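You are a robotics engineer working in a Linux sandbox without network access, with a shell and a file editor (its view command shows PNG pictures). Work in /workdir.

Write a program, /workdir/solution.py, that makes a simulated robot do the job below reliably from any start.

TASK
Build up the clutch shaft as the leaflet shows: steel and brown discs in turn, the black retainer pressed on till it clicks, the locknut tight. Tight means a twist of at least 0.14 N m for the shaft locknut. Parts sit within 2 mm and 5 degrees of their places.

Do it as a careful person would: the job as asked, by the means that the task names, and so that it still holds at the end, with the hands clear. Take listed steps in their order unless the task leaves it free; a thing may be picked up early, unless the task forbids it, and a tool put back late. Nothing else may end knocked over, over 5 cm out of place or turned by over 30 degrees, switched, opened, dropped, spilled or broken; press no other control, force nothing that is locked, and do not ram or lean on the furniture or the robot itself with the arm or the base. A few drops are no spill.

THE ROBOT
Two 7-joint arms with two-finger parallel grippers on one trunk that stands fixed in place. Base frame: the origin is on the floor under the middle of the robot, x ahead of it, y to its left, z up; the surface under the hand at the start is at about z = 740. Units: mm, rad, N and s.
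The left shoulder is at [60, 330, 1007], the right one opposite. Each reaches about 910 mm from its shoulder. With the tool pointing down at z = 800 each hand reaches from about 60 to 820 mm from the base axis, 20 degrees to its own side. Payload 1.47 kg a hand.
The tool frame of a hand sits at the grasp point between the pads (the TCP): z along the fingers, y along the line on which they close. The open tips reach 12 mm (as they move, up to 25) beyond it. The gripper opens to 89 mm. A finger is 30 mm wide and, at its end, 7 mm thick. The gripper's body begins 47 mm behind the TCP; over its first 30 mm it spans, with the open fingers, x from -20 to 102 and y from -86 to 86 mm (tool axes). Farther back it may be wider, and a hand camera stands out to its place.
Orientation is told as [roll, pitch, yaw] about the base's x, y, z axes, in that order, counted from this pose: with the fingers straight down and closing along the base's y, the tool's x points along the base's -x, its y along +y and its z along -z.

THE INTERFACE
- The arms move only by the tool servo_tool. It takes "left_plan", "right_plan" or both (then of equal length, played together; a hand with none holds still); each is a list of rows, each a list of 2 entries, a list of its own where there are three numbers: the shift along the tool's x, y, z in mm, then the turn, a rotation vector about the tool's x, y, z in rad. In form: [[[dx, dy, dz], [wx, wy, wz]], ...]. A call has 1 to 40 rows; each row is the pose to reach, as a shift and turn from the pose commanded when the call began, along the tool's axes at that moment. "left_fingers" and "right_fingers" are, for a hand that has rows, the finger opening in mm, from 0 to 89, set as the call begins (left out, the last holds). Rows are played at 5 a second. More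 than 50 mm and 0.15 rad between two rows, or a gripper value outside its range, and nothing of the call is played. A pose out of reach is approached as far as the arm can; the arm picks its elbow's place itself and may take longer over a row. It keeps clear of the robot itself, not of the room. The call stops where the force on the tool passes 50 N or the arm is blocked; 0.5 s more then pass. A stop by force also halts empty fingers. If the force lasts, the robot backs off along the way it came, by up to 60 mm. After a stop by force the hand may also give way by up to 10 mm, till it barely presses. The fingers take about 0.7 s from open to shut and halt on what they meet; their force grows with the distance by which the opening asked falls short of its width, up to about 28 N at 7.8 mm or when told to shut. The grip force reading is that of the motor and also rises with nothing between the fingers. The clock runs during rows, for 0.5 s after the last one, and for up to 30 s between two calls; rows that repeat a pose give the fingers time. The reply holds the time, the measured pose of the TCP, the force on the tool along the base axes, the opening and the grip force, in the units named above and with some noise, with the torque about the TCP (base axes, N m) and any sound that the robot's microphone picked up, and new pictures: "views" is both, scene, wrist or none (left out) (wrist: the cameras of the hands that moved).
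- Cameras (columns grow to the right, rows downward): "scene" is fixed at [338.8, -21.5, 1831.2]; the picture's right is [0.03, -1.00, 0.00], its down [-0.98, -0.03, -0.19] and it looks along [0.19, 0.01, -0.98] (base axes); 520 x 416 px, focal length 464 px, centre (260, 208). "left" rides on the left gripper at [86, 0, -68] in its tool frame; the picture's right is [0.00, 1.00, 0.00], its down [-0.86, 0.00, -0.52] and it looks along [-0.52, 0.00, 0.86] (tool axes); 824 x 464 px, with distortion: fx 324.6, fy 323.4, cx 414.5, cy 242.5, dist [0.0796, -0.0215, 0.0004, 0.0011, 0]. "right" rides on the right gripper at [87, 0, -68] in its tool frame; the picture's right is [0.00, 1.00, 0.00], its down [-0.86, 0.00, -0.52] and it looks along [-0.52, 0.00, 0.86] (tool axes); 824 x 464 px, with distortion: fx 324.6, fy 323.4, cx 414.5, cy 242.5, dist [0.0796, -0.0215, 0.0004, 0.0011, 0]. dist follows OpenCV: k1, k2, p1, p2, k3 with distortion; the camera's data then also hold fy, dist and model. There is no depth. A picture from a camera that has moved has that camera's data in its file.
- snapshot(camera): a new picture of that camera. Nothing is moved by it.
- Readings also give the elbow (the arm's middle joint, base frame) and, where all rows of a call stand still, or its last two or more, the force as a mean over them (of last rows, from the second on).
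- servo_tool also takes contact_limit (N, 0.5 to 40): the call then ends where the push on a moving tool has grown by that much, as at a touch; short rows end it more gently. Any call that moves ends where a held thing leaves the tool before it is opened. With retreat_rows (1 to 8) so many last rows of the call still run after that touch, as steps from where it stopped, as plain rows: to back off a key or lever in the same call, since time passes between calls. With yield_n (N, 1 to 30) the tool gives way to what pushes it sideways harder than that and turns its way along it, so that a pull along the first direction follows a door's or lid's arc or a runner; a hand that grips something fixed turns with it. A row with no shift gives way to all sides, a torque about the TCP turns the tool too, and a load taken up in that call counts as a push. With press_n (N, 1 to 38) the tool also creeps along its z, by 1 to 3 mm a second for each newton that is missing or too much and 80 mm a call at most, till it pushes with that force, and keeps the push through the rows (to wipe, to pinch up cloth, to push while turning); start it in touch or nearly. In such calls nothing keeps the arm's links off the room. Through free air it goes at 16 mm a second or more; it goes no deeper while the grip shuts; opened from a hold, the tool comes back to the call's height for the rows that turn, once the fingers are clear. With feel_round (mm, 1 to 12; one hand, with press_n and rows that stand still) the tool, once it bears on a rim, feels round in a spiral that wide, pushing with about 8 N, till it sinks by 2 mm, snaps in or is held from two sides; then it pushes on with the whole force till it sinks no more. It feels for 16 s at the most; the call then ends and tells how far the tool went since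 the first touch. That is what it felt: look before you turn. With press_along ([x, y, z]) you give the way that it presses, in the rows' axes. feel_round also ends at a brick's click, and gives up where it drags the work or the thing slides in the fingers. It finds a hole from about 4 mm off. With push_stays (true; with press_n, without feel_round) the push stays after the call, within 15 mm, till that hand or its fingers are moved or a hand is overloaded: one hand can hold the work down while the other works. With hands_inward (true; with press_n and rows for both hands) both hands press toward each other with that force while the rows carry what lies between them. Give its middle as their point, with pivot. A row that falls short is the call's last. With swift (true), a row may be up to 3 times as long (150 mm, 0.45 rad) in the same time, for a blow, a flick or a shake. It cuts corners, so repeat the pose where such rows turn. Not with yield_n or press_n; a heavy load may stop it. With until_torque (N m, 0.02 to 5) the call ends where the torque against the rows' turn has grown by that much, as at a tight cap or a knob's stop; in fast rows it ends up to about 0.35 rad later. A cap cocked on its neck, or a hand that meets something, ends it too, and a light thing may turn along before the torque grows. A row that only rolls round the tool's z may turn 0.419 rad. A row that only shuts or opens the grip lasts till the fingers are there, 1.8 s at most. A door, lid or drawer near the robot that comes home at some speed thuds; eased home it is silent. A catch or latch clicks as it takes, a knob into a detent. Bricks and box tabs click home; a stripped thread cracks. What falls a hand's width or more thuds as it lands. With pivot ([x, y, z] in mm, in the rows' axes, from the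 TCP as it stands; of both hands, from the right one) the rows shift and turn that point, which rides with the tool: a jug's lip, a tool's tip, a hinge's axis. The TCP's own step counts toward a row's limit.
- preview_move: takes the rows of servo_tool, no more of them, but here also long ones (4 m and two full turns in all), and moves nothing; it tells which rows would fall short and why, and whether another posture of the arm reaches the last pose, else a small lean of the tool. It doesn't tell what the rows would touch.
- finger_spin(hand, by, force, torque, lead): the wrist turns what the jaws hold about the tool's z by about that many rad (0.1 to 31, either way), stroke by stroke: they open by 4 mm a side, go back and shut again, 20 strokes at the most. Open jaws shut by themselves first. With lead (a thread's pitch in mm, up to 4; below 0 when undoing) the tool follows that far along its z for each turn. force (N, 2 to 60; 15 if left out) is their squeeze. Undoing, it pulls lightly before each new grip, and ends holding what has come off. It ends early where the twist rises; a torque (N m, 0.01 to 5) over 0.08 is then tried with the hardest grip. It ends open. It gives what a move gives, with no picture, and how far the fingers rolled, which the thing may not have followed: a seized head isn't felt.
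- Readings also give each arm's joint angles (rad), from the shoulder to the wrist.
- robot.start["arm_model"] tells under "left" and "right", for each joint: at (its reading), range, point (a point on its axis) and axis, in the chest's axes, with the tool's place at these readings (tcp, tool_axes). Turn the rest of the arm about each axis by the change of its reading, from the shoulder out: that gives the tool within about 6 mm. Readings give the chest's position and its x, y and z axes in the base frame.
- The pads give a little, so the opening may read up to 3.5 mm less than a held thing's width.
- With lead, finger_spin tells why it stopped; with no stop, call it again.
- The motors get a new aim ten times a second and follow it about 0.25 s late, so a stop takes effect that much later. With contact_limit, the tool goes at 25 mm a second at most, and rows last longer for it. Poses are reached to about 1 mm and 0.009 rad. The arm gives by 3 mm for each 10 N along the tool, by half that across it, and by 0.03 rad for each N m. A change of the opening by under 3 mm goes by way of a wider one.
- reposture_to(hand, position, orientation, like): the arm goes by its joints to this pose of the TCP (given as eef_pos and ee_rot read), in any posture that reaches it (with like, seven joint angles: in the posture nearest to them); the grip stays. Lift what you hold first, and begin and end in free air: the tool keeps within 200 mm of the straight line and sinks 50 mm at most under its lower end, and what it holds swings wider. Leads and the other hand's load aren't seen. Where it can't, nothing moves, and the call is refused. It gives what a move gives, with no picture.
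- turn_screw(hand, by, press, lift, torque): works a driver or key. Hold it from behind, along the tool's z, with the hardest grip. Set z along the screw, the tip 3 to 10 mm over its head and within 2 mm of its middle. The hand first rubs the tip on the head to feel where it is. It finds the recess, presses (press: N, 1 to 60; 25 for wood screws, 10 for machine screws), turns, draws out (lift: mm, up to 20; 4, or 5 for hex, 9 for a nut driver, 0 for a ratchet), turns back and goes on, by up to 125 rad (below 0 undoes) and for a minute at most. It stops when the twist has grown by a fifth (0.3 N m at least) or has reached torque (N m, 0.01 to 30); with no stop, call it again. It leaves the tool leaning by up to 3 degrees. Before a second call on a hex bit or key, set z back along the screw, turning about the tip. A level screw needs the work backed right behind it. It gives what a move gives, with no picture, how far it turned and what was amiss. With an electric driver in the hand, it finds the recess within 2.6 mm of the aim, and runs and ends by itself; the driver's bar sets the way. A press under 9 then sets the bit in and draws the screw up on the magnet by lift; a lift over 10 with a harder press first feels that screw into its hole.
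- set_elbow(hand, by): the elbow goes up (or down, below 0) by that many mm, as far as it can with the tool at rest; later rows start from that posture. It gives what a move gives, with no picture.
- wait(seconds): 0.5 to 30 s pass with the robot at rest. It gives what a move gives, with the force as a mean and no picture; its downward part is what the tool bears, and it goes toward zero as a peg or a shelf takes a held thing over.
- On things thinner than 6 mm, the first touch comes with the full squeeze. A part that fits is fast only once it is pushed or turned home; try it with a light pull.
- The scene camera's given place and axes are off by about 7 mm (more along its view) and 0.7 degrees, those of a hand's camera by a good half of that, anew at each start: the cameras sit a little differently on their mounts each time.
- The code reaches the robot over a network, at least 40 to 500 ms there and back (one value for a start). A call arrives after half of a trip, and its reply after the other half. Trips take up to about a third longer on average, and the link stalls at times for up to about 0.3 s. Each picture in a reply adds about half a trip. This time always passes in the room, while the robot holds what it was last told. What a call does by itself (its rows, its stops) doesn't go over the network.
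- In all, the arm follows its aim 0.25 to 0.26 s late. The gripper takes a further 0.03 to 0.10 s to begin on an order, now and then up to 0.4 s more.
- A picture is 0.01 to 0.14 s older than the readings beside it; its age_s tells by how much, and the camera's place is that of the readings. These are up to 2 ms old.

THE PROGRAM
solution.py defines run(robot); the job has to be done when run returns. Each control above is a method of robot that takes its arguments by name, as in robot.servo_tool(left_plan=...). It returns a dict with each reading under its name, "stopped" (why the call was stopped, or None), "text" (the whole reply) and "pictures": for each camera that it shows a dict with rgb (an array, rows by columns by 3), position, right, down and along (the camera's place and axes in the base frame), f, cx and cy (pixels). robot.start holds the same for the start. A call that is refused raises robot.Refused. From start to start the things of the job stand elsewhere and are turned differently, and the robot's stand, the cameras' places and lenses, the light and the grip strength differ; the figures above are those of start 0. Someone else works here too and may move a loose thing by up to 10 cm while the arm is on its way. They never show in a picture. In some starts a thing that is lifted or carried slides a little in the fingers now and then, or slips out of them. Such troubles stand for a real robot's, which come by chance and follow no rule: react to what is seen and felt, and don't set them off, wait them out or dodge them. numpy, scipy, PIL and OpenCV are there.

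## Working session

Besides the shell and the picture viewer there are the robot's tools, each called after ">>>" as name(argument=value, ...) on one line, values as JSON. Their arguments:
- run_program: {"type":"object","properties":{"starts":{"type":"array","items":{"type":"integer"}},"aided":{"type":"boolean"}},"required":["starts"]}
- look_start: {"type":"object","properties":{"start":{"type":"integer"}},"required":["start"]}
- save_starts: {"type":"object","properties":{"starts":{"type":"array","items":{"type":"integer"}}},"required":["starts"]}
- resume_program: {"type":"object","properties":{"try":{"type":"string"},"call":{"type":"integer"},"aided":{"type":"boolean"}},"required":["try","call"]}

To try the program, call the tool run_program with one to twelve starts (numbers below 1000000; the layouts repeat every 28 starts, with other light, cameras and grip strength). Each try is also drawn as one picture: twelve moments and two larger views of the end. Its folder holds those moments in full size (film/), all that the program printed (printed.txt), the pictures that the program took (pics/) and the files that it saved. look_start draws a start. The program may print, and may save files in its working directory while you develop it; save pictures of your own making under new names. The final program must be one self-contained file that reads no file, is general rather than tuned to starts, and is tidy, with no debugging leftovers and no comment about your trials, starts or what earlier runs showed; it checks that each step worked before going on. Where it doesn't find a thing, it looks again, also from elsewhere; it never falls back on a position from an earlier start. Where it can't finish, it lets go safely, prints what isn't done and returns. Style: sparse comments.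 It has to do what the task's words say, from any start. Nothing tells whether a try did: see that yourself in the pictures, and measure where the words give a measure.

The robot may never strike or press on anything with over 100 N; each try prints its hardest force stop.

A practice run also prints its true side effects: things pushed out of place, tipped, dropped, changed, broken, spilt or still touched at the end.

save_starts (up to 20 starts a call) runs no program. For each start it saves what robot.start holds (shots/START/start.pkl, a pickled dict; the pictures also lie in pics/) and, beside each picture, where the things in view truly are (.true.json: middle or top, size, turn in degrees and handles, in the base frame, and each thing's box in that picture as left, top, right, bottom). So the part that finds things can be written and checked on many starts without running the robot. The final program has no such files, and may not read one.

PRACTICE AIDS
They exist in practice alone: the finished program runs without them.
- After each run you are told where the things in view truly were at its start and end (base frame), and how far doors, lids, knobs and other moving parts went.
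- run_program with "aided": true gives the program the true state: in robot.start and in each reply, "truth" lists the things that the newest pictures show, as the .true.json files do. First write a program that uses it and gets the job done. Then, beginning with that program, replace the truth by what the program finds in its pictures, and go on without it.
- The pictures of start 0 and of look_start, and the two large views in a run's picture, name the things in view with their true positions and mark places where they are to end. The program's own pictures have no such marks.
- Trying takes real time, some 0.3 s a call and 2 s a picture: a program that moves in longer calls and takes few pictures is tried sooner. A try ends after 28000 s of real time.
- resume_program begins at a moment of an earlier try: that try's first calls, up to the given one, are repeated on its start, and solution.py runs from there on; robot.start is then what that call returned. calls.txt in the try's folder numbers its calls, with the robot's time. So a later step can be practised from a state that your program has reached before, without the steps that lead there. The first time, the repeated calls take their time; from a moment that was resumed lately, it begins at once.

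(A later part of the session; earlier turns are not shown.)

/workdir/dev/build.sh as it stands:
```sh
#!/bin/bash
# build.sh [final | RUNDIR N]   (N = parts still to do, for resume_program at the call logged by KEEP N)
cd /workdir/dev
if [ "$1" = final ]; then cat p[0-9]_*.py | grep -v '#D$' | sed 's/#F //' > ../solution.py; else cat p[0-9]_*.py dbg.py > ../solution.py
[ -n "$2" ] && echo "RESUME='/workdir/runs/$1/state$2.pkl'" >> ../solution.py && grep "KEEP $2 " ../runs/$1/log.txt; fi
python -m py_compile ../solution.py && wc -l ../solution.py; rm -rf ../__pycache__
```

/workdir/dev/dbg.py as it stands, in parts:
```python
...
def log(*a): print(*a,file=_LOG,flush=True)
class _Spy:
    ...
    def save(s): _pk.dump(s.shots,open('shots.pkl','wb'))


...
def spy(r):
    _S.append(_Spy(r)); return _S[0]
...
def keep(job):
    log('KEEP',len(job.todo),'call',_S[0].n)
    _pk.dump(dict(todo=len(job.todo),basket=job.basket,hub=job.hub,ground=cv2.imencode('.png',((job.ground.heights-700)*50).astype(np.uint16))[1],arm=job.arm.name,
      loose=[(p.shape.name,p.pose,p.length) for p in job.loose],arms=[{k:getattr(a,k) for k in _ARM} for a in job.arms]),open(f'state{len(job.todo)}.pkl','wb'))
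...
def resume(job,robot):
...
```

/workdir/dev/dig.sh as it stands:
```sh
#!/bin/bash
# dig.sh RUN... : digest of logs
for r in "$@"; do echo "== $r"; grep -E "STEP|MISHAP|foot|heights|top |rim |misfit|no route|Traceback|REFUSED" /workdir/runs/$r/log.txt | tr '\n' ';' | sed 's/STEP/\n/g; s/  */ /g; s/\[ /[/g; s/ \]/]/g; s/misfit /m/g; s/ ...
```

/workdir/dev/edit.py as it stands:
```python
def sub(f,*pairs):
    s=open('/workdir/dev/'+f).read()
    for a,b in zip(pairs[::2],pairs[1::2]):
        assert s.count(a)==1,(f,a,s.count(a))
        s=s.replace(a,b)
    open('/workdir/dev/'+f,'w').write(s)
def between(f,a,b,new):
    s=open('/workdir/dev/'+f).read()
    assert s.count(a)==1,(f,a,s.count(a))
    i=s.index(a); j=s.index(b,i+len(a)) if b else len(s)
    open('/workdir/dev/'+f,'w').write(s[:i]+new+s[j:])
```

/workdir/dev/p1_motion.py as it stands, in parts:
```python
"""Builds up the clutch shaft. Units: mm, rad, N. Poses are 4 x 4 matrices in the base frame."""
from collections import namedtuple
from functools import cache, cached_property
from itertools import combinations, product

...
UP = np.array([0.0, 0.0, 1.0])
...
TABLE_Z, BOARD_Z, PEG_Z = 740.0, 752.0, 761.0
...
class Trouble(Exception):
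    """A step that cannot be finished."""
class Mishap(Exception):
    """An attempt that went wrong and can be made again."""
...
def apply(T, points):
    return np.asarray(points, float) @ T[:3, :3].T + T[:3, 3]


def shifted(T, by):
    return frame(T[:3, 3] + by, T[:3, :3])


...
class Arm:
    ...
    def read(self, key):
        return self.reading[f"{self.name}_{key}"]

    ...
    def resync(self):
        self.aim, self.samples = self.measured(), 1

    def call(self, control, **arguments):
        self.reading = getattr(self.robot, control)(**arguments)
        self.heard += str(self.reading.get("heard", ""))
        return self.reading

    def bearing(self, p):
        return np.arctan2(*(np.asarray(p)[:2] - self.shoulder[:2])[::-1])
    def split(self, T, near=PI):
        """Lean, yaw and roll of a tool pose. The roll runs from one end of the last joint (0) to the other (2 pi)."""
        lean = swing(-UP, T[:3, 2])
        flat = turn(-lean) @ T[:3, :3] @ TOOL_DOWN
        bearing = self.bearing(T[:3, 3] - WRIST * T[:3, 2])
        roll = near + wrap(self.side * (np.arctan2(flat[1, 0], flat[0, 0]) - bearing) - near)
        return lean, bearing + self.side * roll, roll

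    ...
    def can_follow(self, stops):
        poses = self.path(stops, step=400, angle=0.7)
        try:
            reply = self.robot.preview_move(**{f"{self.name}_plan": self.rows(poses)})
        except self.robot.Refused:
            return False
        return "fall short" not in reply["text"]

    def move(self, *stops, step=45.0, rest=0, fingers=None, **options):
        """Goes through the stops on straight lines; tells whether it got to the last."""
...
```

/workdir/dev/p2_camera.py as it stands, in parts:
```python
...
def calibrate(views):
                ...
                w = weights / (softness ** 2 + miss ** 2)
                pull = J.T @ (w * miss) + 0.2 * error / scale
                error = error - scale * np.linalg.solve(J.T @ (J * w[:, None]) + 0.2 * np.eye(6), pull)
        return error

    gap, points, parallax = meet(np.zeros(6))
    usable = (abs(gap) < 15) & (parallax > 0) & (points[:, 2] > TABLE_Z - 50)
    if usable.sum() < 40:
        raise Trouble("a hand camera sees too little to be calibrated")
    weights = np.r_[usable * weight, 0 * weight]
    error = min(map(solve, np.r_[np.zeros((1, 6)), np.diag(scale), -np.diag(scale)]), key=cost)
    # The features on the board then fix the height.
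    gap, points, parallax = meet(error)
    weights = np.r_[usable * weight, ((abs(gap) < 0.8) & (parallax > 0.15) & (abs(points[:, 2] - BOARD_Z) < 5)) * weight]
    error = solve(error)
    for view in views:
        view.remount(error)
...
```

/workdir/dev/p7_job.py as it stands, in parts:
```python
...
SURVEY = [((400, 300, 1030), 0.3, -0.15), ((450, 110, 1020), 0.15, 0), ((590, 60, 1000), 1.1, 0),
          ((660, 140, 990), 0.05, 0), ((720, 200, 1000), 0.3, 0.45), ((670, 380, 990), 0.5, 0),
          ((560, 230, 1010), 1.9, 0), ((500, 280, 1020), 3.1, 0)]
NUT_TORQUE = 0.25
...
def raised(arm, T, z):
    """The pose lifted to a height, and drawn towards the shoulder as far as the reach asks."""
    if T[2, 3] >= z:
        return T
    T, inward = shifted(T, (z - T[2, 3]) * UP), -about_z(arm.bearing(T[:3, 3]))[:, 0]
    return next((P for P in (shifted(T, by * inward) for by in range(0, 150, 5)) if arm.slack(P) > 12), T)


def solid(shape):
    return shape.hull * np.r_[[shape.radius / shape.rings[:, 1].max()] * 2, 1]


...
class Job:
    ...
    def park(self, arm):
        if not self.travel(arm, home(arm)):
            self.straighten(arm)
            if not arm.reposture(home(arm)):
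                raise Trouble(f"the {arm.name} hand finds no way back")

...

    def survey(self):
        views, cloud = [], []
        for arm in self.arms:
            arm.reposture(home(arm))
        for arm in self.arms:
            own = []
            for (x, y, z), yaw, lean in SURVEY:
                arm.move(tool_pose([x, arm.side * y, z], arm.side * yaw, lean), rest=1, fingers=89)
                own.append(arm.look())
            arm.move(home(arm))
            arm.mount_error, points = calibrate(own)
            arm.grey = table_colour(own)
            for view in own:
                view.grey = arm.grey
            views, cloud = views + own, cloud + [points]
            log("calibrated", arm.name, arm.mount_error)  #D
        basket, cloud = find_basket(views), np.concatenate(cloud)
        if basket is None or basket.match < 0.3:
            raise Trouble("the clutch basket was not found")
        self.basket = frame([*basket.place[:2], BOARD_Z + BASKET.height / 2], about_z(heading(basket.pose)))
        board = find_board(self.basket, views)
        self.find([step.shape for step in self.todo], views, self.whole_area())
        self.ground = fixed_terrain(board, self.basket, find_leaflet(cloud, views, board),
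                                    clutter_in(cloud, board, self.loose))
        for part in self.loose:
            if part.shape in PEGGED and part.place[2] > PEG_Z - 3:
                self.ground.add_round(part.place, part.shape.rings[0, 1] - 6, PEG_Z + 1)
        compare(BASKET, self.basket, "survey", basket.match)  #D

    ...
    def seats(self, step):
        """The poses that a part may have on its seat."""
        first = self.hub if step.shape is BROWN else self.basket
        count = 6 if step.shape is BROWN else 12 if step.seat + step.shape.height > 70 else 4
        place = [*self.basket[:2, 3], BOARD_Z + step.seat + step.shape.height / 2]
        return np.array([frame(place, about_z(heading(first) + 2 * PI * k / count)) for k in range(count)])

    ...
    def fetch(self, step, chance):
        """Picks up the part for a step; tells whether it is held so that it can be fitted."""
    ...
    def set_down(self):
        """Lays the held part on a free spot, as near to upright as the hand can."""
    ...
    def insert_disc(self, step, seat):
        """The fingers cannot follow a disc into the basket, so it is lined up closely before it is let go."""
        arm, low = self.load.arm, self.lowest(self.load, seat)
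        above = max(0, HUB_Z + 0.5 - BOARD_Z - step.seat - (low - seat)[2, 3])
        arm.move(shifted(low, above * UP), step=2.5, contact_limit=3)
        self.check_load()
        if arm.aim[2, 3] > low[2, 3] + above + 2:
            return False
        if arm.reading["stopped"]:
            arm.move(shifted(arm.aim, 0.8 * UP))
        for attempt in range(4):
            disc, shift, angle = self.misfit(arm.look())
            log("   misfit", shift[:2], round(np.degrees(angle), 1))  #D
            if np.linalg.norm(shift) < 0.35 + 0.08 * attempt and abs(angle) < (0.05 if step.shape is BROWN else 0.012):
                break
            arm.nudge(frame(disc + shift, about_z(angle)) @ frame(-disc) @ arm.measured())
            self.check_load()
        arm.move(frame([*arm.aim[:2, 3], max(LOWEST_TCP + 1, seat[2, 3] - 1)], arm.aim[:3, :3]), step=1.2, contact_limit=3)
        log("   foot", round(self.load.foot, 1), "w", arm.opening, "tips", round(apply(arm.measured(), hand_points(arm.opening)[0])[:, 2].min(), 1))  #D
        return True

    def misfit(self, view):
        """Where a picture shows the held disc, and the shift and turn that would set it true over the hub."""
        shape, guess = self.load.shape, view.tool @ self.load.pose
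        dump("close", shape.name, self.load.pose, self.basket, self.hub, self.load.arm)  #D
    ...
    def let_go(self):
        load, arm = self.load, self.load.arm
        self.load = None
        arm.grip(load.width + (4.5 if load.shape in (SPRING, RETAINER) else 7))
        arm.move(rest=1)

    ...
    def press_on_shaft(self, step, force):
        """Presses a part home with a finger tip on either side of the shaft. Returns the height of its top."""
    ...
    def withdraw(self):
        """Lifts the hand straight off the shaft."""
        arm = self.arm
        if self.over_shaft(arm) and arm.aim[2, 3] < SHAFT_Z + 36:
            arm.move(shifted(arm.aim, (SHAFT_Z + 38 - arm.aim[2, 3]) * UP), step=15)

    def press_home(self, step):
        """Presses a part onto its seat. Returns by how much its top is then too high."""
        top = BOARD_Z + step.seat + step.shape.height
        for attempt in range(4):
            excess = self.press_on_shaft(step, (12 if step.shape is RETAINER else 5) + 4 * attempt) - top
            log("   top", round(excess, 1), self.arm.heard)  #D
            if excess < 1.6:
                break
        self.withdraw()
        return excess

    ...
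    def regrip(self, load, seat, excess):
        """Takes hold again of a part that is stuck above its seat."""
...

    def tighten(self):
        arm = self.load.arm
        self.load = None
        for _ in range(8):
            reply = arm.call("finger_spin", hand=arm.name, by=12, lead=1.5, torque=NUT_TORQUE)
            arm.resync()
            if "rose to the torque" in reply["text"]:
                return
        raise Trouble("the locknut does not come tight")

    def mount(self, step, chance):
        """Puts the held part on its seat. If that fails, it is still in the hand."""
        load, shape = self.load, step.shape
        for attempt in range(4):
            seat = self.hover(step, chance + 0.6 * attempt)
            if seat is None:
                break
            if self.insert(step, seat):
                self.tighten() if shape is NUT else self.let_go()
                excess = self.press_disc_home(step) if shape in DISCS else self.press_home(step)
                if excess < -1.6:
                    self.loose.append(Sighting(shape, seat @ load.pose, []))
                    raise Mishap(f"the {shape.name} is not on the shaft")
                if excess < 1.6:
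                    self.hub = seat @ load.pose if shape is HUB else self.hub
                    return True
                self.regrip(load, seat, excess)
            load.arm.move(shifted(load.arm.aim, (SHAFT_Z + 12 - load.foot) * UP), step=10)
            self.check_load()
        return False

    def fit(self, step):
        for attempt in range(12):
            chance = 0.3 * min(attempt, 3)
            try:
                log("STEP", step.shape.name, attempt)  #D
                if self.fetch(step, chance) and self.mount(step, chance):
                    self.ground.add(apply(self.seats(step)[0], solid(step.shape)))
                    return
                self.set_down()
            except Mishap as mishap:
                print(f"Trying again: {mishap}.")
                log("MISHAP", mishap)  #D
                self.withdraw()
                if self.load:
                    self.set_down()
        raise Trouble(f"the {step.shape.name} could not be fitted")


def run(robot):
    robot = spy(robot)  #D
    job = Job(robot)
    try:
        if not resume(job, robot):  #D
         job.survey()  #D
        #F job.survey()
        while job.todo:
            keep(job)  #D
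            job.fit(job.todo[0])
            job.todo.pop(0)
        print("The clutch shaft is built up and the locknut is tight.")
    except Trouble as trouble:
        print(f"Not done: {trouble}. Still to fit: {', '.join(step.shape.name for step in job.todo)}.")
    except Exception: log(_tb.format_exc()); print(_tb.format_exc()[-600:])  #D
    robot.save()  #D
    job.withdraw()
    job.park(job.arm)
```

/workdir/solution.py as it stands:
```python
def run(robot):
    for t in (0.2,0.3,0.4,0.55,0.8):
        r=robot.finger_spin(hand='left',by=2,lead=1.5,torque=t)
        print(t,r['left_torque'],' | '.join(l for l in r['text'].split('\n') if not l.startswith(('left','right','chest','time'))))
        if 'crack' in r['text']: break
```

```bash
cd /workdir/runs; f(){ sed 's/q \[[^]]*\]//; s/  */ /g; s/servo //' | cut -c1-170; }; grep -B9 -m2 "MISHAP.*slipped" 017_start3/log.txt | grep -v pic | f; echo; grep -B12 -m1 "MISHAP.*slipped" 017_start0/log.txt | grep -v pic| f; echo;  grep -B6 "MISHAP.*steel disc slipped" 017_start3/log.txt | f; grep -B6 "MISHAP.*slipped" 015_start3/log.txt | f
```

```text
 plan left 0.0 True 36.4 [ 0. 0. -1. 0. 0. 26.77]
 #44 98s l [617.1, 191.3, 834.7] [0.0, -0.002, 2.096] F [0.7, 0.3, 0.1] w 35.9 0.1 
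 before piston [617.93 189.74 762.76] tilt 0 yaw 120 m 0.68 | err [-0.07 0.74 -0.24] true tilt 0
 #46 100s l [617.9, 191.5, 811.4] [0.0, -0.003, 2.096] F [0.1, 0.1, 0.0] w 35.9 0.1 
 #47 102s l [619.1, 189.5, 790.3] [0.0, -0.002, 2.096] F [0.5, 0.2, 1.5] w 35.9 0.1 
 #48 104s l [618.8, 189.6, 790.4] [0.002, -0.003, 2.087] F [-1.0, -0.5, 0.3] w 22.6 23.8 
 #49 106s l [618.0, 189.8, 839.7] [0.0, -0.003, 2.087] F [-0.6, 0.2, -0.4] w 22.6 24.2 
 #51 108s l [603.3, 162.0, 938.7] [0.0, 0.0, 1.973] F [-1.6, -2.0, 0.8] w 0.0 19.6 stopped in row 7 (left hand): the held thing left the tool
MISHAP the piston slipped from the fingers
--
 #80 145s l [625.8, 193.3, 839.8] [-0.056, -0.016, -2.058] F [0.0, 0.6, 0.2] w 36.8 0.0 
 #81 147s l [619.7, 192.2, 834.6] [0.0, -0.005, -1.309] F [1.0, 0.0, -0.8] w 36.8 0.3 
 before piston [620.05 191.96 762.77] tilt 0 yaw -0 m 0.67 | err [ 0.05 -0.04 -0.23] true tilt 0
 #83 149s l [619.9, 193.3, 811.7] [0.0, -0.003, -1.311] F [-0.1, 0.4, 0.5] w 36.8 0.1 
 #84 151s l [620.2, 192.6, 789.3] [-0.002, -0.003, -1.309] F [-0.4, -0.1, -0.5] w 36.8 0.0 
 #85 153s l [620.2, 192.6, 789.6] [0.0, -0.003, -1.311] F [-0.6, 0.3, 0.2] w 23.3 24.1 
 #86 155s l [620.5, 192.2, 840.3] [0.0, -0.003, -1.311] F [0.7, 0.0, -0.7] w 23.3 23.7 
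 #88 157s l [602.0, 160.2, 939.5] [-0.002, 0.002, -1.377] F [-1.4, -1.1, 0.0] w 0.0 19.4 stopped in row 7 (left hand): the held thing left the tool
MISHAP the piston slipped from the fingers

 #41 87s l [405.7, 85.8, 815.5] [-0.279, -0.11, 0.674] F [-0.4, 0.1, 0.4] w 89.3 0.1 
 close piston [452.09 98.26 757.13] tilt 14 yaw -119 m 0.73 | err [0.09 0.26 0.13] true tilt 14
 plan left 0.2 True 36.4 [ 0. 0. -1. 0. 0. 26.77]
 #44 90s l [434.1, 98.5, 826.8] [-0.129, -0.213, 0.555] F [0.4, -0.3, 0.0] w 36.7 0.0 
 before piston [452.28 98.45 757.04] tilt 14 yaw -119 m 0.70 | err [0.28 0.45 0.04] true tilt 14
 #46 91s l [440.1, 98.3, 804.0] [-0.129, -0.213, 0.555] F [-0.7, 1.0, 0.2] w 36.7 0.1 
 #47 94s l [445.3, 98.6, 782.7] [-0.129, -0.213, 0.555] F [-0.3, 0.7, -1.0] w 36.7 0.0 
 #48 95s l [445.1, 98.7, 782.9] [-0.129, -0.213, 0.555] F [-0.6, -0.6, -0.4] w 23.3 28.6 
 #49 97s l [437.8, 98.3, 832.0] [-0.129, -0.213, 0.555] F [-0.4, 0.2, 0.8] w 15.7 2.6 
MISHAP the piston slipped from the fingers

 #288 pic 68 left
 before steel disc [709.7 185.33 762.51] tilt 0 yaw 0 m 0.70 | err [-0.3 0.33 0.51] true tilt 0 dyaw 0.0
 #289 469s l [710.9, 185.9, 800.4] [0.004, -0.002, 1.571] F [1.1, 0.8, -0.3] w 82.0 0.0 
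 #290 471s l [709.4, 185.3, 778.2] [0.004, -0.002, 1.571] F [-0.2, -0.7, 0.5] w 82.0 0.0 
 #291 473s l [709.5, 185.4, 778.5] [0.002, -0.002, 1.571] F [-0.2, 0.6, -0.3] w 68.0 23.6 
 #292 475s l [710.2, 184.9, 827.2] [0.0, 0.0, 1.571] F [-0.5, -0.1, -0.9] w 0.0 19.1 stopped in row 7 (left hand): the held thing left the tool
MISHAP the steel disc slipped from the fingers
 #229 pic 42 right
 before brown disc [ 710.5 -224.59 762.52] tilt 0 yaw 30 m 0.67 | err [0.5 0.41 0.52] true tilt 0 dyaw -0.3
 #230 428s r [709.8, -225.0, 805.1] [-0.002, 0.002, -2.88] F [0.5, -0.1, -0.3] w 68.6 0.0 
 #231 430s r [710.3, -224.8, 782.5] [-0.002, 0.002, -2.88] F [0.4, 0.3, 0.3] w 68.6 0.1 
 #232 432s r [710.4, -225.3, 782.3] [0.005, 0.005, -2.88] F [1.0, -0.7, -1.3] w 53.1 23.7 
 #233 434s r [711.1, -225.1, 832.6] [0.005, 0.007, -2.887] F [-0.3, 0.0, -1.6] w 0.0 18.7 stopped in row 7 (right hand): the held thing left the tool
MISHAP the brown disc slipped from the fingers
```

```bash
cd /workdir/dev; cat > /tmp/e3.py <<'EOF'
from edit import *
sub('p1_motion.py','''        self.reading = getattr(self.robot, control)(**arguments)
''','''        try:
            self.reading = getattr(self.robot, control)(**arguments)
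        except self.robot.Refused as refusal:
            raise Mishap(f"a move was refused ({refusal})") from None
''','''        except self.robot.Refused:
            return False
        self.resync()
''','''        except Mishap:
            return False
        self.resync()
''')
sub('p2_camera.py','raise Trouble("a hand camera sees','raise Mishap("a hand camera sees')
sub('p7_job.py','''    def survey(self):
        views, cloud = [], []
''','''    def survey(self):
        for attempt in range(3):
            try:
                return self.map_table(attempt)
            except Mishap as mishap:
                print(f"Looking again: {mishap}.")
        raise Trouble("the work place could not be made out")

    def map_table(self, scatter):
        views, cloud = [], []
''','''            for (x, y, z), yaw, lean in SURVEY:
                arm.move(''','''            for (x, y, z), yaw, lean in SURVEY:
                x, y, z = [x, y, z] + scatter * self.dice.uniform([-25, -20, 0], [0, 20, 15])
                arm.move(''',
'raise Trouble("the clutch basket was not found")','raise Mishap("the clutch basket was not found")',
'''            log("   top", round(excess, 1), self.arm.heard)  #D
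            if excess < 1.6:
                break
        self.withdraw()
''','''            log("   top", round(excess, 1), self.arm.heard[-10:])  #D
            if excess < 1.6 and (step.shape is not RETAINER or any("snap" in arm.heard for arm in self.arms)):
                break
        else:
            excess = self.press_on_shaft(step, 2) - top
        self.withdraw()
''')
between('p7_job.py','    def tighten(self):','    def mount(','''    def tighten(self, step):
        """Runs the locknut down. If it binds too early, it is run back and started again."""
        load, arm = self.load, self.load.arm
        self.load = None
        for _ in range(20):
            reply = arm.call("finger_spin", hand=arm.name, by=12, lead=1.5, torque=NUT_TORQUE)
            arm.resync()
            log("   spin", round(load.foot, 1), reply["text"][-50:].replace("\\n", " "))  #D
            if "rose to the torque" in reply["text"] and load.foot < BOARD_Z + step.seat + 4:
                return
            if "rose to the torque" in reply["text"]:
                arm.call("finger_spin", hand=arm.name, by=-10, lead=-1.5)
                arm.resync()
                arm.move(shifted(arm.aim, -8 * UP * load.held), step=1.5, contact_limit=4)
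        raise Trouble("the locknut does not come tight")

''')
sub('p7_job.py','self.tighten() if shape is NUT else self.let_go()','self.tighten(step) if shape is NUT else self.let_go()',
'''                    return True
                self.regrip(load, seat, excess)
''','''                    return True
                if shape is NUT:
                    raise Trouble("the locknut binds above its seat")
                self.regrip(load, seat, excess)
''')
between('p7_job.py','    def fit(self, step):',None,'''    def fit(self, step):
        for attempt in range(16):
            chance = 0.3 * min(attempt, 3)
            try:
                log("STEP", step.shape.name, attempt)  #D
                self.withdraw()
                if self.load:
                    self.set_down()
                if self.fetch(step, chance) and self.mount(step, chance):
                    self.ground.add(apply(self.seats(step)[0], solid(step.shape)))
                    return
            except Mishap as mishap:
                print(f"Trying again: {mishap}.")
                log("MISHAP", mishap)  #D
        raise Trouble(f"the {step.shape.name} could not be fitted")

    def leave(self):
        """Lays down whatever is still held and takes the hand away."""
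        if self.basket is None:
            return
        with suppress(Mishap, Trouble):
            self.withdraw()
            if self.load:
                self.set_down()
        with suppress(Mishap):
            if self.load:
                self.arm.move(shifted(self.arm.aim, (TABLE_Z - self.load.foot) * UP), step=3, contact_limit=3)
                self.let_go()
                self.arm.move(raised(self.arm, self.arm.aim, 940), step=15)
        for _ in range(3):
            with suppress(Mishap, Trouble):
                return self.park(self.arm)


def run(robot):
    robot = spy(robot)  #D
    job = Job(robot)
    try:
        if not resume(job, robot):  #D
         job.survey()  #D
        #F job.survey()
        while job.todo:
            keep(job)  #D
            job.fit(job.todo[0])
            job.todo.pop(0)
        print("The clutch shaft is built up and the locknut is tight.")
    except Trouble as trouble:
        print(f"Not done: {trouble}. Still to fit: {', '.join(step.shape.name for step in job.todo)}.")
    except Exception: log(_tb.format_exc()); print(_tb.format_exc()[-600:])  #D
    finally:
        robot.save()  #D
        job.leave()
''')
sub('p1_motion.py','from collections import namedtuple\n','from collections import namedtuple\nfrom contextlib import suppress\n')
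EOF
PYTHONPATH=. python /tmp/e3.py; ./build.sh
```

```text
1905 ../solution.py
```

>>> run_program(starts=[6,15,21,26], aided=true)

```text
start 6: the program ran to its end; ended at 1008 s after 629 calls; force stops 0; side effects: none; picture: runs/024_start6/film.png
truly, at the start (base frame, mm): clutch piston middle [739.0, 333.0, 751.0], turned -94.0 degrees; green return spring middle [502.0, -119.0, 747.0], turned 30.0 degrees; splined hub middle [685.0, -360.0, 766.0], turned 176.0 degrees; lugged steel disc middle [760.0, 35.0, 762.0], turned -90.0 degrees; brown sintered disc middle [760.0, -175.0, 762.0], turned -90.0 degrees; lugged steel disc middle [690.0, 135.0, 762.0], turned -90.0 degrees; brown sintered disc middle [690.0, -275.0, 762.0], turned -90.0 degrees; lugged steel disc middle [760.0, 235.0, 762.0], turned -90.0 degrees; brown sintered disc middle [760.0, -375.0, 762.0], turned -90.0 degrees; thick backing disc middle [783.0, 135.0, 765.0], turned -90.0 degrees; brass thrust washer middle [580.0, -195.0, 762.0], turned -90.0 degrees; clutch pinion middle [636.0, -204.0, 760.0], turned 91.0 degrees; blue sealed bearing middle [648.0, -410.0, 757.0], turned -87.0 degrees; black spring retainer middle [430.0, 94.0, 744.0], turned 44.0 degrees; shaft locknut middle [498.0, -311.0, 747.0], turned -172.0 degrees; clutch basket middle [605.0, -70.0, 811.0], turned -90.0 degrees
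truly, at the end (base frame, mm): splined hub middle [605.0, -70.0, 809.0], turned -180.0 degrees; lugged steel disc middle [605.0, -69.0, 806.0], turned -90.0 degrees; lugged steel disc middle [606.0, -70.0, 794.0], turned -89.0 degrees; brown sintered disc middle [606.0, -69.0, 803.0], turned -65.0 degrees; lugged steel disc middle [604.0, -70.0, 800.0], turned -90.0 degrees; brown sintered disc middle [780.0, -471.0, 741.0], turned 121.0 degrees; thick backing disc middle [783.0, 135.0, 765.0], turned -90.0 degrees; brass thrust washer middle [580.0, -195.0, 762.0], turned -90.0 degrees; clutch pinion middle [636.0, -204.0, 760.0], turned 91.0 degrees; blue sealed bearing middle [648.0, -410.0, 757.0], turned -87.0 degrees; shaft locknut middle [498.0, -311.0, 747.0], turned -172.0 degrees; teal t-shirt middle [423.0, 652.0, 794.0], its own corners (two of the hem, then the upper outer ends) [[483.0, 659.0, 746.0], [472.0, 685.0, 745.0], [504.0, 653.0, 758.0], [461.0, 748.0, 783.0]], the middle of its top edge [403.0, 702.0, 848.0], 10% lying open; grey laundry tote middle [530.0, 640.0, 782.0], turned 180.0 degrees; orange cloth middle [611.0, -598.0, 758.0], its own corners [[595.0, -616.0, 741.0], [550.0, -539.0, 741.0], [630.0, -508.0, 741.0], [650.0, -673.0, 741.0]], 26% lying open; red t-shirt middle [640.0, 631.0, 796.0], its own corners (two of the hem, then the upper outer ends) [[701.0, 568.0, 745.0], [694.0, 615.0, 746.0], [643.0, 750.0, 745.0], [736.0, 631.0, 745.0]], the middle of its top edge [634.0, 698.0, 817.0], 12% lying open
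Trying again: the brown disc slipped from the fingers.
Trying again: the brown disc slipped from the fingers.
Trying again: the brown disc is not where it was.
Trying again: the brown disc slipped from the fingers.
Trying again: the brown disc was not gripped as meant.
Trying again: the brown disc is not where it was.
Trying again: the brown disc is out of reach.
Trying again: the brown disc is out of reach.
Trying again: the brown disc is out of reach.
Trying again: the brown disc is out of reach.
Trying again: the brown disc is out of reach.
Trying again: the brown disc is out of reach.
Trying again: the brown disc is out of reach.
Trying again: the brown disc is out of reach.
Trying again: the brown disc is out of reach.
Trying again: the brown disc is out of reach.
Trying again: the brown disc is out of reach.
Trying again: the brown disc is out of reach.
Not done: the brown disc could not be fitted. Still to fit: brown disc, backing disc, washer, pinion, bearing, locknut.

start 15: the program did not end by itself; ended at 59 s after 36 calls; force stops 0; side effects: none; picture: runs/024_start15/film.png
truly, at the start (base frame, mm): clutch piston middle [439.0, 192.0, 751.0], turned 108.0 degrees; green return spring middle [558.0, 220.0, 759.0], turned -143.0 degrees; splined hub middle [789.0, -358.0, 762.0], turned -116.0 degrees; lugged steel disc middle [710.0, 85.0, 762.0], turned -90.0 degrees; brown sintered disc middle [710.0, -125.0, 762.0], turned -90.0 degrees; lugged steel disc middle [640.0, 185.0, 762.0], turned -90.0 degrees; brown sintered disc middle [640.0, -225.0, 762.0], turned -90.0 degrees; lugged steel disc middle [710.0, 285.0, 762.0], turned -90.0 degrees; brown sintered disc middle [710.0, -325.0, 762.0], turned -90.0 degrees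; thick backing disc middle [733.0, 185.0, 765.0], turned -90.0 degrees; brass thrust washer middle [530.0, -145.0, 762.0], turned -90.0 degrees; clutch pinion middle [447.0, -256.0, 748.0], turned -113.0 degrees; blue sealed bearing middle [623.0, -155.0, 757.0], turned 132.0 degrees; black spring retainer middle [894.0, 235.0, 744.0], turned -75.0 degrees; shaft locknut middle [479.0, -344.0, 759.0], turned -180.0 degrees; orange cloth middle [561.0, -548.0, 758.0], its own corners [[546.0, -565.0, 741.0], [500.0, -489.0, 741.0], [581.0, -458.0, 741.0], [600.0, -623.0, 741.0]], 26% lying open
truly, at the end (base frame, mm): clutch piston middle [439.0, 192.0, 751.0], turned 108.0 degrees; green return spring middle [558.0, 220.0, 759.0], turned -143.0 degrees; splined hub middle [789.0, -358.0, 762.0], turned -116.0 degrees; lugged steel disc middle [710.0, 85.0, 762.0], turned -90.0 degrees; brown sintered disc middle [710.0, -125.0, 762.0], turned -90.0 degrees; lugged steel disc middle [640.0, 185.0, 762.0], turned -90.0 degrees; brown sintered disc middle [640.0, -225.0, 762.0], turned -90.0 degrees; lugged steel disc middle [710.0, 285.0, 762.0], turned -90.0 degrees; brown sintered disc middle [710.0, -325.0, 762.0], turned -90.0 degrees; thick backing disc middle [733.0, 185.0, 765.0], turned -90.0 degrees; brass thrust washer middle [530.0, -145.0, 762.0], turned -90.0 degrees; clutch pinion middle [447.0, -256.0, 748.0], turned -113.0 degrees; blue sealed bearing middle [623.0, -155.0, 757.0], turned 132.0 degrees; black spring retainer middle [894.0, 235.0, 744.0], turned -75.0 degrees; shaft locknut middle [479.0, -344.0, 759.0], turned -180.0 degrees; teal t-shirt middle [372.0, 703.0, 794.0], its own corners (two of the hem, then the upper outer ends)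 [[432.0, 709.0, 746.0], [421.0, 735.0, 745.0], [453.0, 703.0, 758.0], [411.0, 798.0, 783.0]], the middle of its top edge [353.0, 752.0, 848.0], 10% lying open

start 21: the program ran to its end; ended at 1645 s after 986 calls; force stops 0; side effects: none; picture: runs/024_start21/film.png
truly, at the start (base frame, mm): clutch piston middle [600.0, 423.0, 763.0], turned 166.0 degrees; green return spring middle [508.0, 330.0, 754.0], turned 99.0 degrees; splined hub middle [658.0, 176.0, 766.0], turned -27.0 degrees; lugged steel disc middle [760.0, 185.0, 762.0], turned -90.0 degrees; brown sintered disc middle [760.0, -25.0, 762.0], turned -90.0 degrees; lugged steel disc middle [690.0, 285.0, 762.0], turned -90.0 degrees; brown sintered disc middle [690.0, -125.0, 762.0], turned -90.0 degrees; lugged steel disc middle [760.0, 385.0, 762.0], turned -90.0 degrees; brown sintered disc middle [760.0, -225.0, 762.0], turned -90.0 degrees; thick backing disc middle [783.0, 285.0, 765.0], turned -90.0 degrees; brass thrust washer middle [580.0, -45.0, 762.0], turned -90.0 degrees; clutch pinion middle [656.0, -230.0, 760.0], turned -79.0 degrees; blue sealed bearing middle [530.0, -265.0, 757.0], turned 171.0 degrees; black spring retainer middle [688.0, 406.0, 756.0], turned 179.0 degrees; shaft locknut middle [516.0, -205.0, 754.0], turned 36.0 degrees; clutch basket middle [605.0, 80.0, 811.0], turned -90.0 degrees
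truly, at the end (base frame, mm): thick backing disc middle [605.0, 80.0, 814.0], turned -89.0 degrees; clutch pinion middle [605.0, 80.0, 834.0], turned -58.0 degrees; blue sealed bearing middle [605.0, 79.0, 847.0], turned -132.0 degrees; shaft locknut middle [581.0, -27.0, 764.0], turned 29.0 degrees; orange cloth middle [611.0, -448.0, 758.0], its own corners [[595.0, -466.0, 741.0], [550.0, -389.0, 741.0], [630.0, -358.0, 741.0], [650.0, -523.0, 741.0]], 26% lying open
Trying again: the hub is not where it was.
Trying again: the brown disc slipped from the fingers.
Trying again: the bearing slipped from the fingers.
Trying again: the bearing is not where it was.
Trying again: the locknut slipped from the fingers.
Trying again: the locknut is not where it was.
Trying again: the locknut slipped from the fingers.
Trying again: the left hand was stopped on its way.
Trying again: the locknut has moved.
Trying again: the locknut has moved.
Trying again: the locknut has moved.
Trying again: the locknut has moved.
Trying again: the locknut has moved.
Trying again: the locknut has moved.
Trying again: the locknut has moved.
Trying again: the locknut has moved.
Trying again: the locknut has moved.
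Trying again: the locknut has moved.
Trying again: the locknut has moved.
Trying again: the locknut has moved.
Not done: the locknut could not be fitted. Still to fit: locknut.

start 26: the program ran to its end; ended at 1596 s after 860 calls; force stops 0; side effects: none; picture: runs/024_start26/film.png
truly, at the start (base frame, mm): clutch piston middle [444.0, -7.0, 751.0], turned 7.0 degrees; green return spring middle [558.0, 415.0, 747.0], turned -116.0 degrees; splined hub middle [615.0, -67.0, 766.0], turned -102.0 degrees; lugged steel disc middle [710.0, 135.0, 762.0], turned -90.0 degrees; brown sintered disc middle [710.0, -75.0, 762.0], turned -90.0 degrees; lugged steel disc middle [640.0, 235.0, 762.0], turned -90.0 degrees; brown sintered disc middle [640.0, -175.0, 762.0], turned -90.0 degrees; lugged steel disc middle [710.0, 335.0, 762.0], turned -90.0 degrees; brown sintered disc middle [710.0, -275.0, 762.0], turned -90.0 degrees; thick backing disc middle [733.0, 235.0, 765.0], turned -90.0 degrees; brass thrust washer middle [530.0, -95.0, 762.0], turned -90.0 degrees; clutch pinion middle [787.0, -282.0, 756.0], turned -140.0 degrees; blue sealed bearing middle [585.0, -276.0, 757.0], turned -40.0 degrees; black spring retainer middle [860.0, 326.0, 744.0], turned 97.0 degrees; shaft locknut middle [534.0, -377.0, 747.0], turned -33.0 degrees; clutch basket middle [555.0, 30.0, 811.0], turned -90.0 degrees
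truly, at the end (base frame, mm): splined hub middle [555.0, 30.0, 809.0], turned -90.0 degrees; lugged steel disc middle [555.0, 30.0, 806.0], turned -89.0 degrees; lugged steel disc middle [555.0, 29.0, 794.0], turned -90.0 degrees; lugged steel disc middle [555.0, 30.0, 800.0], turned -90.0 degrees; thick backing disc middle [555.0, 30.0, 814.0], turned -91.0 degrees; clutch pinion middle [555.0, 30.0, 834.0], turned -89.0 degrees; blue sealed bearing middle [555.0, 30.0, 847.0], turned -8.0 degrees; shaft locknut middle [555.0, 30.0, 860.0], turned -1.0 degrees; orange cloth middle [561.0, -498.0, 758.0], its own corners [[546.0, -515.0, 741.0], [500.0, -439.0, 741.0], [581.0, -408.0, 741.0], [600.0, -573.0, 741.0]], 26% lying open; grey laundry tote middle [480.0, 740.0, 782.0], turned -180.0 degrees; checked cloth middle [674.0, -487.0, 762.0], its own corners [[727.0, -525.0, 742.0], [708.0, -417.0, 748.0], [653.0, -360.0, 755.0], [653.0, -568.0, 741.0]], 29% lying open
Trying again: the pinion is not where it was.
The clutch shaft is built up and the locknut is tight.
```

```bash
cd /workdir; cd runs; ls 024_start15; cat 024_start15/printed.txt | tail -5; tail -5 024_start15/log.txt | cut -c1-200; tail -3 024_start15/calls.txt; for r in 024_start6 024_start15 024_start21 024_start26; do stat -c '%n %w %y' $r/calls.txt $r/log.txt | cut -c1-110; done; free -m; nproc
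```

```text
calls.txt
film
film.png
log.txt
pics
printed.txt
solution.py
      #33 pic 14 right
      #34 54s r servo [499.9, -279.8, 1020.1] [-0.002, 0.003, -3.098] F [-0.2, 0.4, 0.0] w 88.6 0.1 q [ 0.05 -0.12  0.06  0.01  0.06] 
      #35 pic 15 right
      #36 59s r servo [329.5, -448.7, 1020.1] [0.003, 0.002, -0.998] F [-0.7, -0.4, -0.3] w 88.6 0.1 q [ 0.19 -0.73 -0.46 -0.3  -2.25] 
calibrated right [-4.59  3.69 -0.61 -0.   -0.    0.01]
34 54.3 s servo_tool
35 54.5 s snapshot
36 58.6 s servo_tool
024_start6/calls.txt 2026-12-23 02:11:20.894188999 +0000 1970-01-01 00:00:00.000000000 +0000
024_start6/log.txt 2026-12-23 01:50:17.786135723 +0000 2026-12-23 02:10:38.390187206 +0000
024_start15/calls.txt 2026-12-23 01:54:06.218145358 +0000 1970-01-01 00:00:00.000000000 +0000
024_start15/log.txt 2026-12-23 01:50:17.282135702 +0000 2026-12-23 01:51:03.466137650 +0000
024_start21/calls.txt 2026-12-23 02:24:18.450221795 +0000 1970-01-01 00:00:00.000000000 +0000
024_start21/log.txt 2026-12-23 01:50:16.666135676 +0000 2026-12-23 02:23:38.030220090 +0000
024_start26/calls.txt 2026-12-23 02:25:12.250224064 +0000 1970-01-01 00:00:00.000000000 +0000
024_start26/log.txt 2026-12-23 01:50:16.498135669 +0000 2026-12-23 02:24:26.690222142 +0000
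               total        used        free      shared  buff/cache   available
Mem:            3984         269        3805          13          68        3715
Swap:              0           0           0
2
```

```bash
cd /workdir/dev; W=200 ./dig.sh 024_start6 024_start21 024_start26 | grep -v "out of reach\|has moved"
```

```text
== 024_start6

 piston 0; foot 818.8; foot 785.4; top -0.3 ;
 spring 0; foot 802.7; foot 795.3; top -0.1 ;
 retainer 0; foot 815.1; foot 807.2; top 0.2 snap;
 hub 0; foot 828.9; foot 797.6; top 0.5 ;
 steel 0; m[-0.11 0.9] -0.6; m[-0.02 -0.41] 0.3; foot 822.8 w 67.8 tips 821.3; h [4.49 3.69]; h [3.99 3.99];
 brown 0;MISHAP the brown slipped from the fingers;
 brown 1;MISHAP the brown slipped from the fingers;
 brown 2; m[-1.05 0.5] -0.8; m[0.31 0.56] -0.1; m[-0.4 0.02] -0.3; foot 822.6 w 52.8 tips 819.8; h [0.9 1.18]; h [1.39 1.09];
 steel 0; m[-0.2 0.05] 0.3; foot 820.1 w 68.0 tips 818.0; h [-0.41 -0.23];
 brown 0; m[0.56 -0.08] -0.2; m[-0.33 -0.26] 0.7; foot 821.7 w 52.9 tips 820.9; h [-0.2 -0.2];
 steel 0; m[0.57 -0.33] 0.0; m[0.19 -0.04] -0.0; foot 818.6 w 68.0 tips 814.2; h [-0.08 -0.28];
 brown 0;MISHAP the brown is not where it was;
 brown 1;MISHAP the brown slipped from the fingers;
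 brown 2;MISHAP the brown was not gripped as meant;
 brown 3;MISHAP the brown is not where it was;

Not done: the brown disc could not be fitted. Still to fit: brown disc, backing disc, washer, pinion, bearing, locknut.
== 024_start21

 piston 0; foot 814.0; foot 785.4; top -0.2 ;
 spring 0;
 spring 1; foot 799.9; top -0.2 ;
 retainer 0; foot 813.8; foot 808.2; top 0.2 snap;
 hub 0;MISHAP the hub is not where it was;
 hub 1; foot 801.4; top 0.5 snap;
 steel 0; m[-0.95 -1.25] -0.3; m[0.1 -0.66] 0.4; m[0.5 2.54] -0.1; m[0.44 -1.68] -0.2; foot 820.2 w 67.8 tips 819.0; h [4.03 4.13]; h [4.53 4.23];
 brown 0; m[-0.26 -0.74] -0.0; m[0.06 -0.18] 2.2; foot 822.5 w 51.3 tips 821.0; h [2.03 1.63]; h [0.93 0.52];
 steel 0; m[-0.32 -0.94] 0.0; m[-0.17 0.3] 0.2; foot 820.3 w 68.0 tips 818.1; h [-0.3 -0.1];
 brown 0; m[0.78 -0.61] -0.3; m[0.56 0.87] 2.0; m[-0.06 -0.07] -0.4; foot 822.9 w 55.0 tips 821.0; h [0.09 -0.21];
 steel 0; m[0.82 -0.7] -0.2; m[-0.29 -0.26] 0.4; foot 819.5 w 67.7 tips 818.0; h [0.19 -0.11];
 brown 0;MISHAP the brown slipped from the fingers;
 brown 1; m[1.18 0.29] -1.7; m[-0.26 0.51] -0.4; m[0.3 -0.41] 1.6; foot 822.0 w 51.0 tips 820.9; h [0.09 0.29];
 backing 0; m[0.23 -0.09] 0.2; foot 816.6 w 67.7 tips 817.1; h [0.19 0.1];
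 washer 0; foot 851.2; foot 824.4; top 0.5 snap;
 pinion 0; foot 826.7; top 0.6 ;
 bearing 0;MISHAP the bearing slipped from the fingers;
 bearing 1;MISHAP the bearing is not where it was;
 bearing 2; foot 851.4; foot 842.5; top 0.5 snap;
 locknut 0;MISHAP the locknut slipped from the fingers;
 locknut 1;MISHAP the locknut is not where it was;
 locknut 2;MISHAP the locknut slipped from the fingers;
 locknut 3;MISHAP the left hand was stopped on its way;

Not done: the locknut could not be fitted. Still to fit: locknut.
== 024_start26

 piston 0; foot 786.1; top -0.4 ;
 spring 0;
 spring 1; foot 798.9; top -0.1 ;
 retainer 0;
 retainer 1; foot 807.3; top 0.3 snap;
 hub 0; foot 803.4; top 0.2 snap;
 steel 0; m[-0.2 -0.65] 0.2; m[0.12 -0.5] -0.4; m[-0.68 0.76] 0.1; m[0.21 0.24] -0.2; foot 819.9 w 68.0 tips 818.8; h [4.72 4.42]; h [3.52 4.02];
 brown 0; m[-0.04 -0.89] -0.4; m[0.37 -0.07] -0.7; foot 822.4 w 51.4 tips 820.8; h [0.68 1.98]; h [1.67 0.97];
 steel 0; m[-0.7 -1.24] 0.4; m[-0.35 -0.33] -0.0; m[0.25 1.47] -0.2; m[-0.41 -0.52] -0.1; foot 820.2 w 67.9 tips 819.1; h [-0.13 -0.23];
 brown 0; m[0.18 -0.47] -2.0; m[-0.38 -0.15] -0.0; foot 822.2 w 53.3 tips 821.1; h [0.01 -0.59];
 steel 0; m[-0.25 -0.63] 0.2; m[-0.65 0.08] 0.3; m[-0.55 -0.01] -0.1; m[-0.2 -0.03] 0.1; foot 821.1 w 68.0 tips 820.0; h [-0.19 -0.19];
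 brown 0; m[-0.32 -0.15] 0.9; m[-0.43 0.06] -0.6; m[-0.56 0.18] 1.1; m[-0.54 0.12] 0.1; foot 822.5 w 55.5 tips 821.1; h [0.41 -0.19];
 backing 0; m[-0.57 -0.48] 0.1; m[-0.11 0.74] 0.1; m[-0.06 0.41] -0.3; foot 816.1 w 67.8 tips 818.1; h [0.21 0.32];
 washer 0; foot 868.4; foot 825.6; top 0.4 snap;
 pinion 0;
 pinion 1;MISHAP the pinion is not where it was;
 pinion 2; foot 851.0; foot 826.4; top 0.5 snap;
 bearing 0; foot 842.8; top 0.3 ;
 locknut 0;
 locknut 1;
 locknut 2; foot 861.9; top -0.1 snap;

Trying again: the pinion is not where it was.
The clutch shaft is built up and the locknut is tight.
```

```bash
dmesg 2>/dev/null | grep -i -m3 "oom\|killed"; cat /sys/fs/cgroup/memory.events 2>/dev/null; cd /workdir/dev; cat data.py; cat > t_br.py <<'EOF'
import re,glob,sys,numpy as np
name=sys.argv[1]; per=float(sys.argv[2])
out=[]
for f in sorted(glob.glob('../runs/0[12][3-9]*/log.txt')+glob.glob('../runs/0[3-9]*/log.txt')):
    L=open(f).read().split('\n')
    for i,l in enumerate(L):
        if l.startswith('  before '+name):
            m=re.search(r'\[(.*?)\] tilt (\d+) yaw (-?\d+)',l); p=np.array(m[1].split(),float); yaw=float(m[3])
            g=None; res='ok'
            for k in L[i+1:i+60]:
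                m=re.search(r'servo \[(.*?)\] \[(.*?)\] F .* w ([\d.]+) ([\d.]+)',k)
                if m and g is None and float(m[4])>15: g=(np.array(m[1].split(','),float),np.array(m[2].split(','),float),float(m[3]))
                if k.startswith('MISHAP'): res=k[-22:]; break
                if 'foot' in k or k.startswith('STEP') or 'heights' in k: break
            if g:
                t,r,w=g
                from scipy.spatial.transform import Rotation as R
                M=R.from_euler('xyz',r).as_matrix()@np.diag([-1,1,-1]); loc=M.T@(p-t)
                tip=np.sqrt(55**2-((w-18.6)/2)**2)-29.8
                out.append(((np.degrees(r[2])-yaw)%per,w,tip-loc[2],loc[0],np.degrees(np.arccos(-M[2,2])),f.split('/')[2],res))
for o in sorted(out): print('%3.0f w %.1f deep %.1f x %.1f lean %2.0f %s %s'%o)
EOF
python t_br.py brown 60
```

```text
import sys,glob,pickle,os,re,time
src=''.join(open(f).read() for f in sorted(glob.glob('/workdir/dev/p[0-9]_*.py')))
open('/tmp/lib.py','w').write(src)
exec(compile(src,'/tmp/lib.py','exec'))
np.set_printoptions(precision=2,suppress=True,linewidth=170)
KEYS=dict(piston='piston',spring='return spring',retainer='retainer',hub='hub',steel='steel disc',brown='brown',backing='backing',washer='washer',pinion='pinion',bearing='bearing',nut='locknut',basket='basket',board='board',leaflet='leaflet')
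def kind_of(name):
    for k,v in KEYS.items():
        if v in name: return k
class Run:
    def __init__(s,d,recal=False):
        s.dir=d if '/' in d else f'/workdir/runs/{d}'
        s.S=pickle.load(open(s.dir+'/shots.pkl','rb')); s.views=[]; off=dict(left=0,right=0); cnt=dict(left=0,right=0)
        for i,x in enumerate(s.S):
            p=dict(x['pic']); p['rgb']=cv2.imdecode(p['rgb'],1)
            h=x['cam']; e=np.array(x['read'][h+'_eef_pos'])-View(p,0,np.zeros(6)).tool[:3,3]; cnt[h]=min(cnt[h]+1,4); off[h]=off[h]+(e-off[h])/cnt[h]
            v=View(p,x['read'][h+'_grip_width'],np.zeros(6),off[h]); v.cam=x['cam']; v.tag=x['tag']; v.read=x['read']; v.i=i
            v.truth=[dict(t,kind=kind_of(t['name'])) for t in x['truth'] or [] if kind_of(t['name'])]
            s.views.append(v)
        c=s.dir+'/cal.pkl'
        if recal or not os.path.exists(c):
            pickle.dump({h:calibrate([v for v in s.views if v.cam==h and v.tag=='survey']) for h in SIDE},open(c,'wb'))
        s.cal=pickle.load(open(c,'rb'))
        for v in s.views: v.remount(s.cal[v.cam][0])
        s.survey=[v for v in s.views if v.tag=='survey']
        for h in SIDE:
            g=table_colour([v for v in s.survey if v.cam==h])
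            for v in s.views:
                if v.cam==h: v.grey=g
        s.truth={}
        for v in s.survey:
            for t in v.truth:
                if 'size' in t: s.truth[t['name'],t['centre'][0]//20,t['centre'][1]//20]=t
        s.truth=list(s.truth.values())
    def t(s,kind): return [t for t in s.truth if t['kind']==kind][0]
    def looks(s,kind): return [v for v in s.views if kind_of(v.tag)==kind]
    def drop(s):
        for v in s.views: v.fields={}
RUNS=sorted([os.path.basename(d) for d in glob.glob('/workdir/runs/012_*')],key=lambda d:int(d.split('start')[1]))
def montage(ims,n,out='/workdir/dev/m.png'):
    ims=list(ims)
    while len(ims)%n: ims.append(ims[0]*0)
    m=np.vstack([np.hstack(ims[i:i+n]) for i in range(0,len(ims),n)])
    cv2.imwrite(out,m[:,:,::-1])
def crop(v,c,r=40,size=240,draw=None,gamma=1.0):
    uv=v.project(c); rad=r*v.K[0,0]/((np.array(c)-v.eye)@v.axes[:,2]); k=size/(2*rad)
    M=np.array([[k,0,size/2-k*uv[0]],[0,k,size/2-k*uv[1]]])
    im=cv2.warpAffine(v.rgb,M,(size,size),flags=cv2.INTER_CUBIC)
    if gamma!=1: im=(255*(im/255.)**gamma).astype(np.uint8)
    for pts,col in draw or []:
        for q in v.project(pts)@M[:,:2].T+M[:,2]: cv2.circle(im,(int(q[0]*16),int(q[1]*16)),10,col,-1,cv2.LINE_AA,4)
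    return im

SH=dict(piston=PISTON,spring=SPRING,retainer=RETAINER,hub=HUB,steel=STEEL,brown=BROWN,backing=BACKING,washer=WASHER,pinion=PINION,bearing=BEARING,nut=NUT,basket=BASKET)
def overlay(v,shape,T,r=None,size=220,blockers=(),gamma=.8):
    P,uv,n,w=outline(shape,shape.edges,T[None],v,blockers)
    return crop(v,T[:3,3],r or shape.radius*1.2+5,size,[(P[0][w[0]>0],(255,0,0))],gamma)
def tpose(t): return frame(t['centre'],about_z(np.radians(t['yaw'])))
  0 w 51.4 deep 2.9 x -1.0 lean  4 017_start3 ok
  0 w 53.2 deep 2.1 x 0.1 lean  4 015_start3 ok
  0 w 53.5 deep 2.5 x -0.7 lean  0 024_start26 ok
  0 w 51.4 deep 2.0 x -9.5 lean 20 024_start21 ipped from the fingers
  0 w 53.0 deep 2.2 x 0.2 lean  0 015_start0 ok
 15 w 55.0 deep 2.3 x 0.7 lean  4 024_start21 ok
 15 w 55.5 deep 2.6 x 5.0 lean  0 024_start26 ok
 30 w 55.2 deep 1.0 x -0.0 lean  4 024_start6 ipped from the fingers
 30 w 53.2 deep 2.3 x -0.3 lean  0 015_start2 ok
 45 w 52.9 deep 2.0 x -0.4 lean  1 024_start6 ok
 45 w 53.6 deep 2.1 x -0.1 lean  0 024_start6 ipped from the fingers
 45 w 53.1 deep 4.0 x -0.5 lean  0 017_start2 ok
 45 w 53.3 deep 1.6 x 0.1 lean  0 013_start2 ok
 45 w 53.3 deep 2.4 x -0.7 lean  0 019_start2 ok
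 45 w 53.5 deep 1.3 x -1.0 lean  0 013_start2 ok
 45 w 51.0 deep 1.1 x -0.8 lean  9 024_start21 ok
 45 w 2.9 deep -3.4 x 1.8 lean 11 024_start6 s not gripped as meant
 45 w 53.0 deep 2.8 x 0.2 lean  0 024_start26 ok
 45 w 53.1 deep 2.6 x 0.2 lean  0 015_start3 ipped from the fingers
 45 w 53.2 deep 2.2 x -1.1 lean  0 015_start2 ok
 45 w 53.2 deep 3.7 x 0.7 lean  0 017_start0 ok
 45 w 52.8 deep 2.5 x 0.0 lean  4 024_start6 ok
 45 w 53.0 deep 1.4 x -0.7 lean  0 015_start0 ok
 45 w 53.2 deep 3.8 x 1.0 lean  0 017_start0 ok
 45 w 53.3 deep 4.2 x 0.6 lean  0 017_start3 ok
 45 w 53.5 deep 2.4 x 0.6 lean  1 015_start2 ok
 45 w 54.0 deep 1.9 x -0.2 lean  0 015_start3 ok
 46 w 53.1 deep 2.8 x -0.9 lean  0 015_start0 ok
 46 w 53.3 deep 2.4 x -5.1 lean 17 024_start6 ipped from the fingers
 60 w 51.3 deep 2.7 x -0.6 lean  0 024_start21 ok
 60 w 55.1 deep 2.4 x -0.2 lean  0 015_start3 ok
 60 w 53.2 deep 3.1 x -0.4 lean  0 017_start0 ok
 60 w 53.4 deep 1.9 x -0.9 lean  0 017_start3 ok
```

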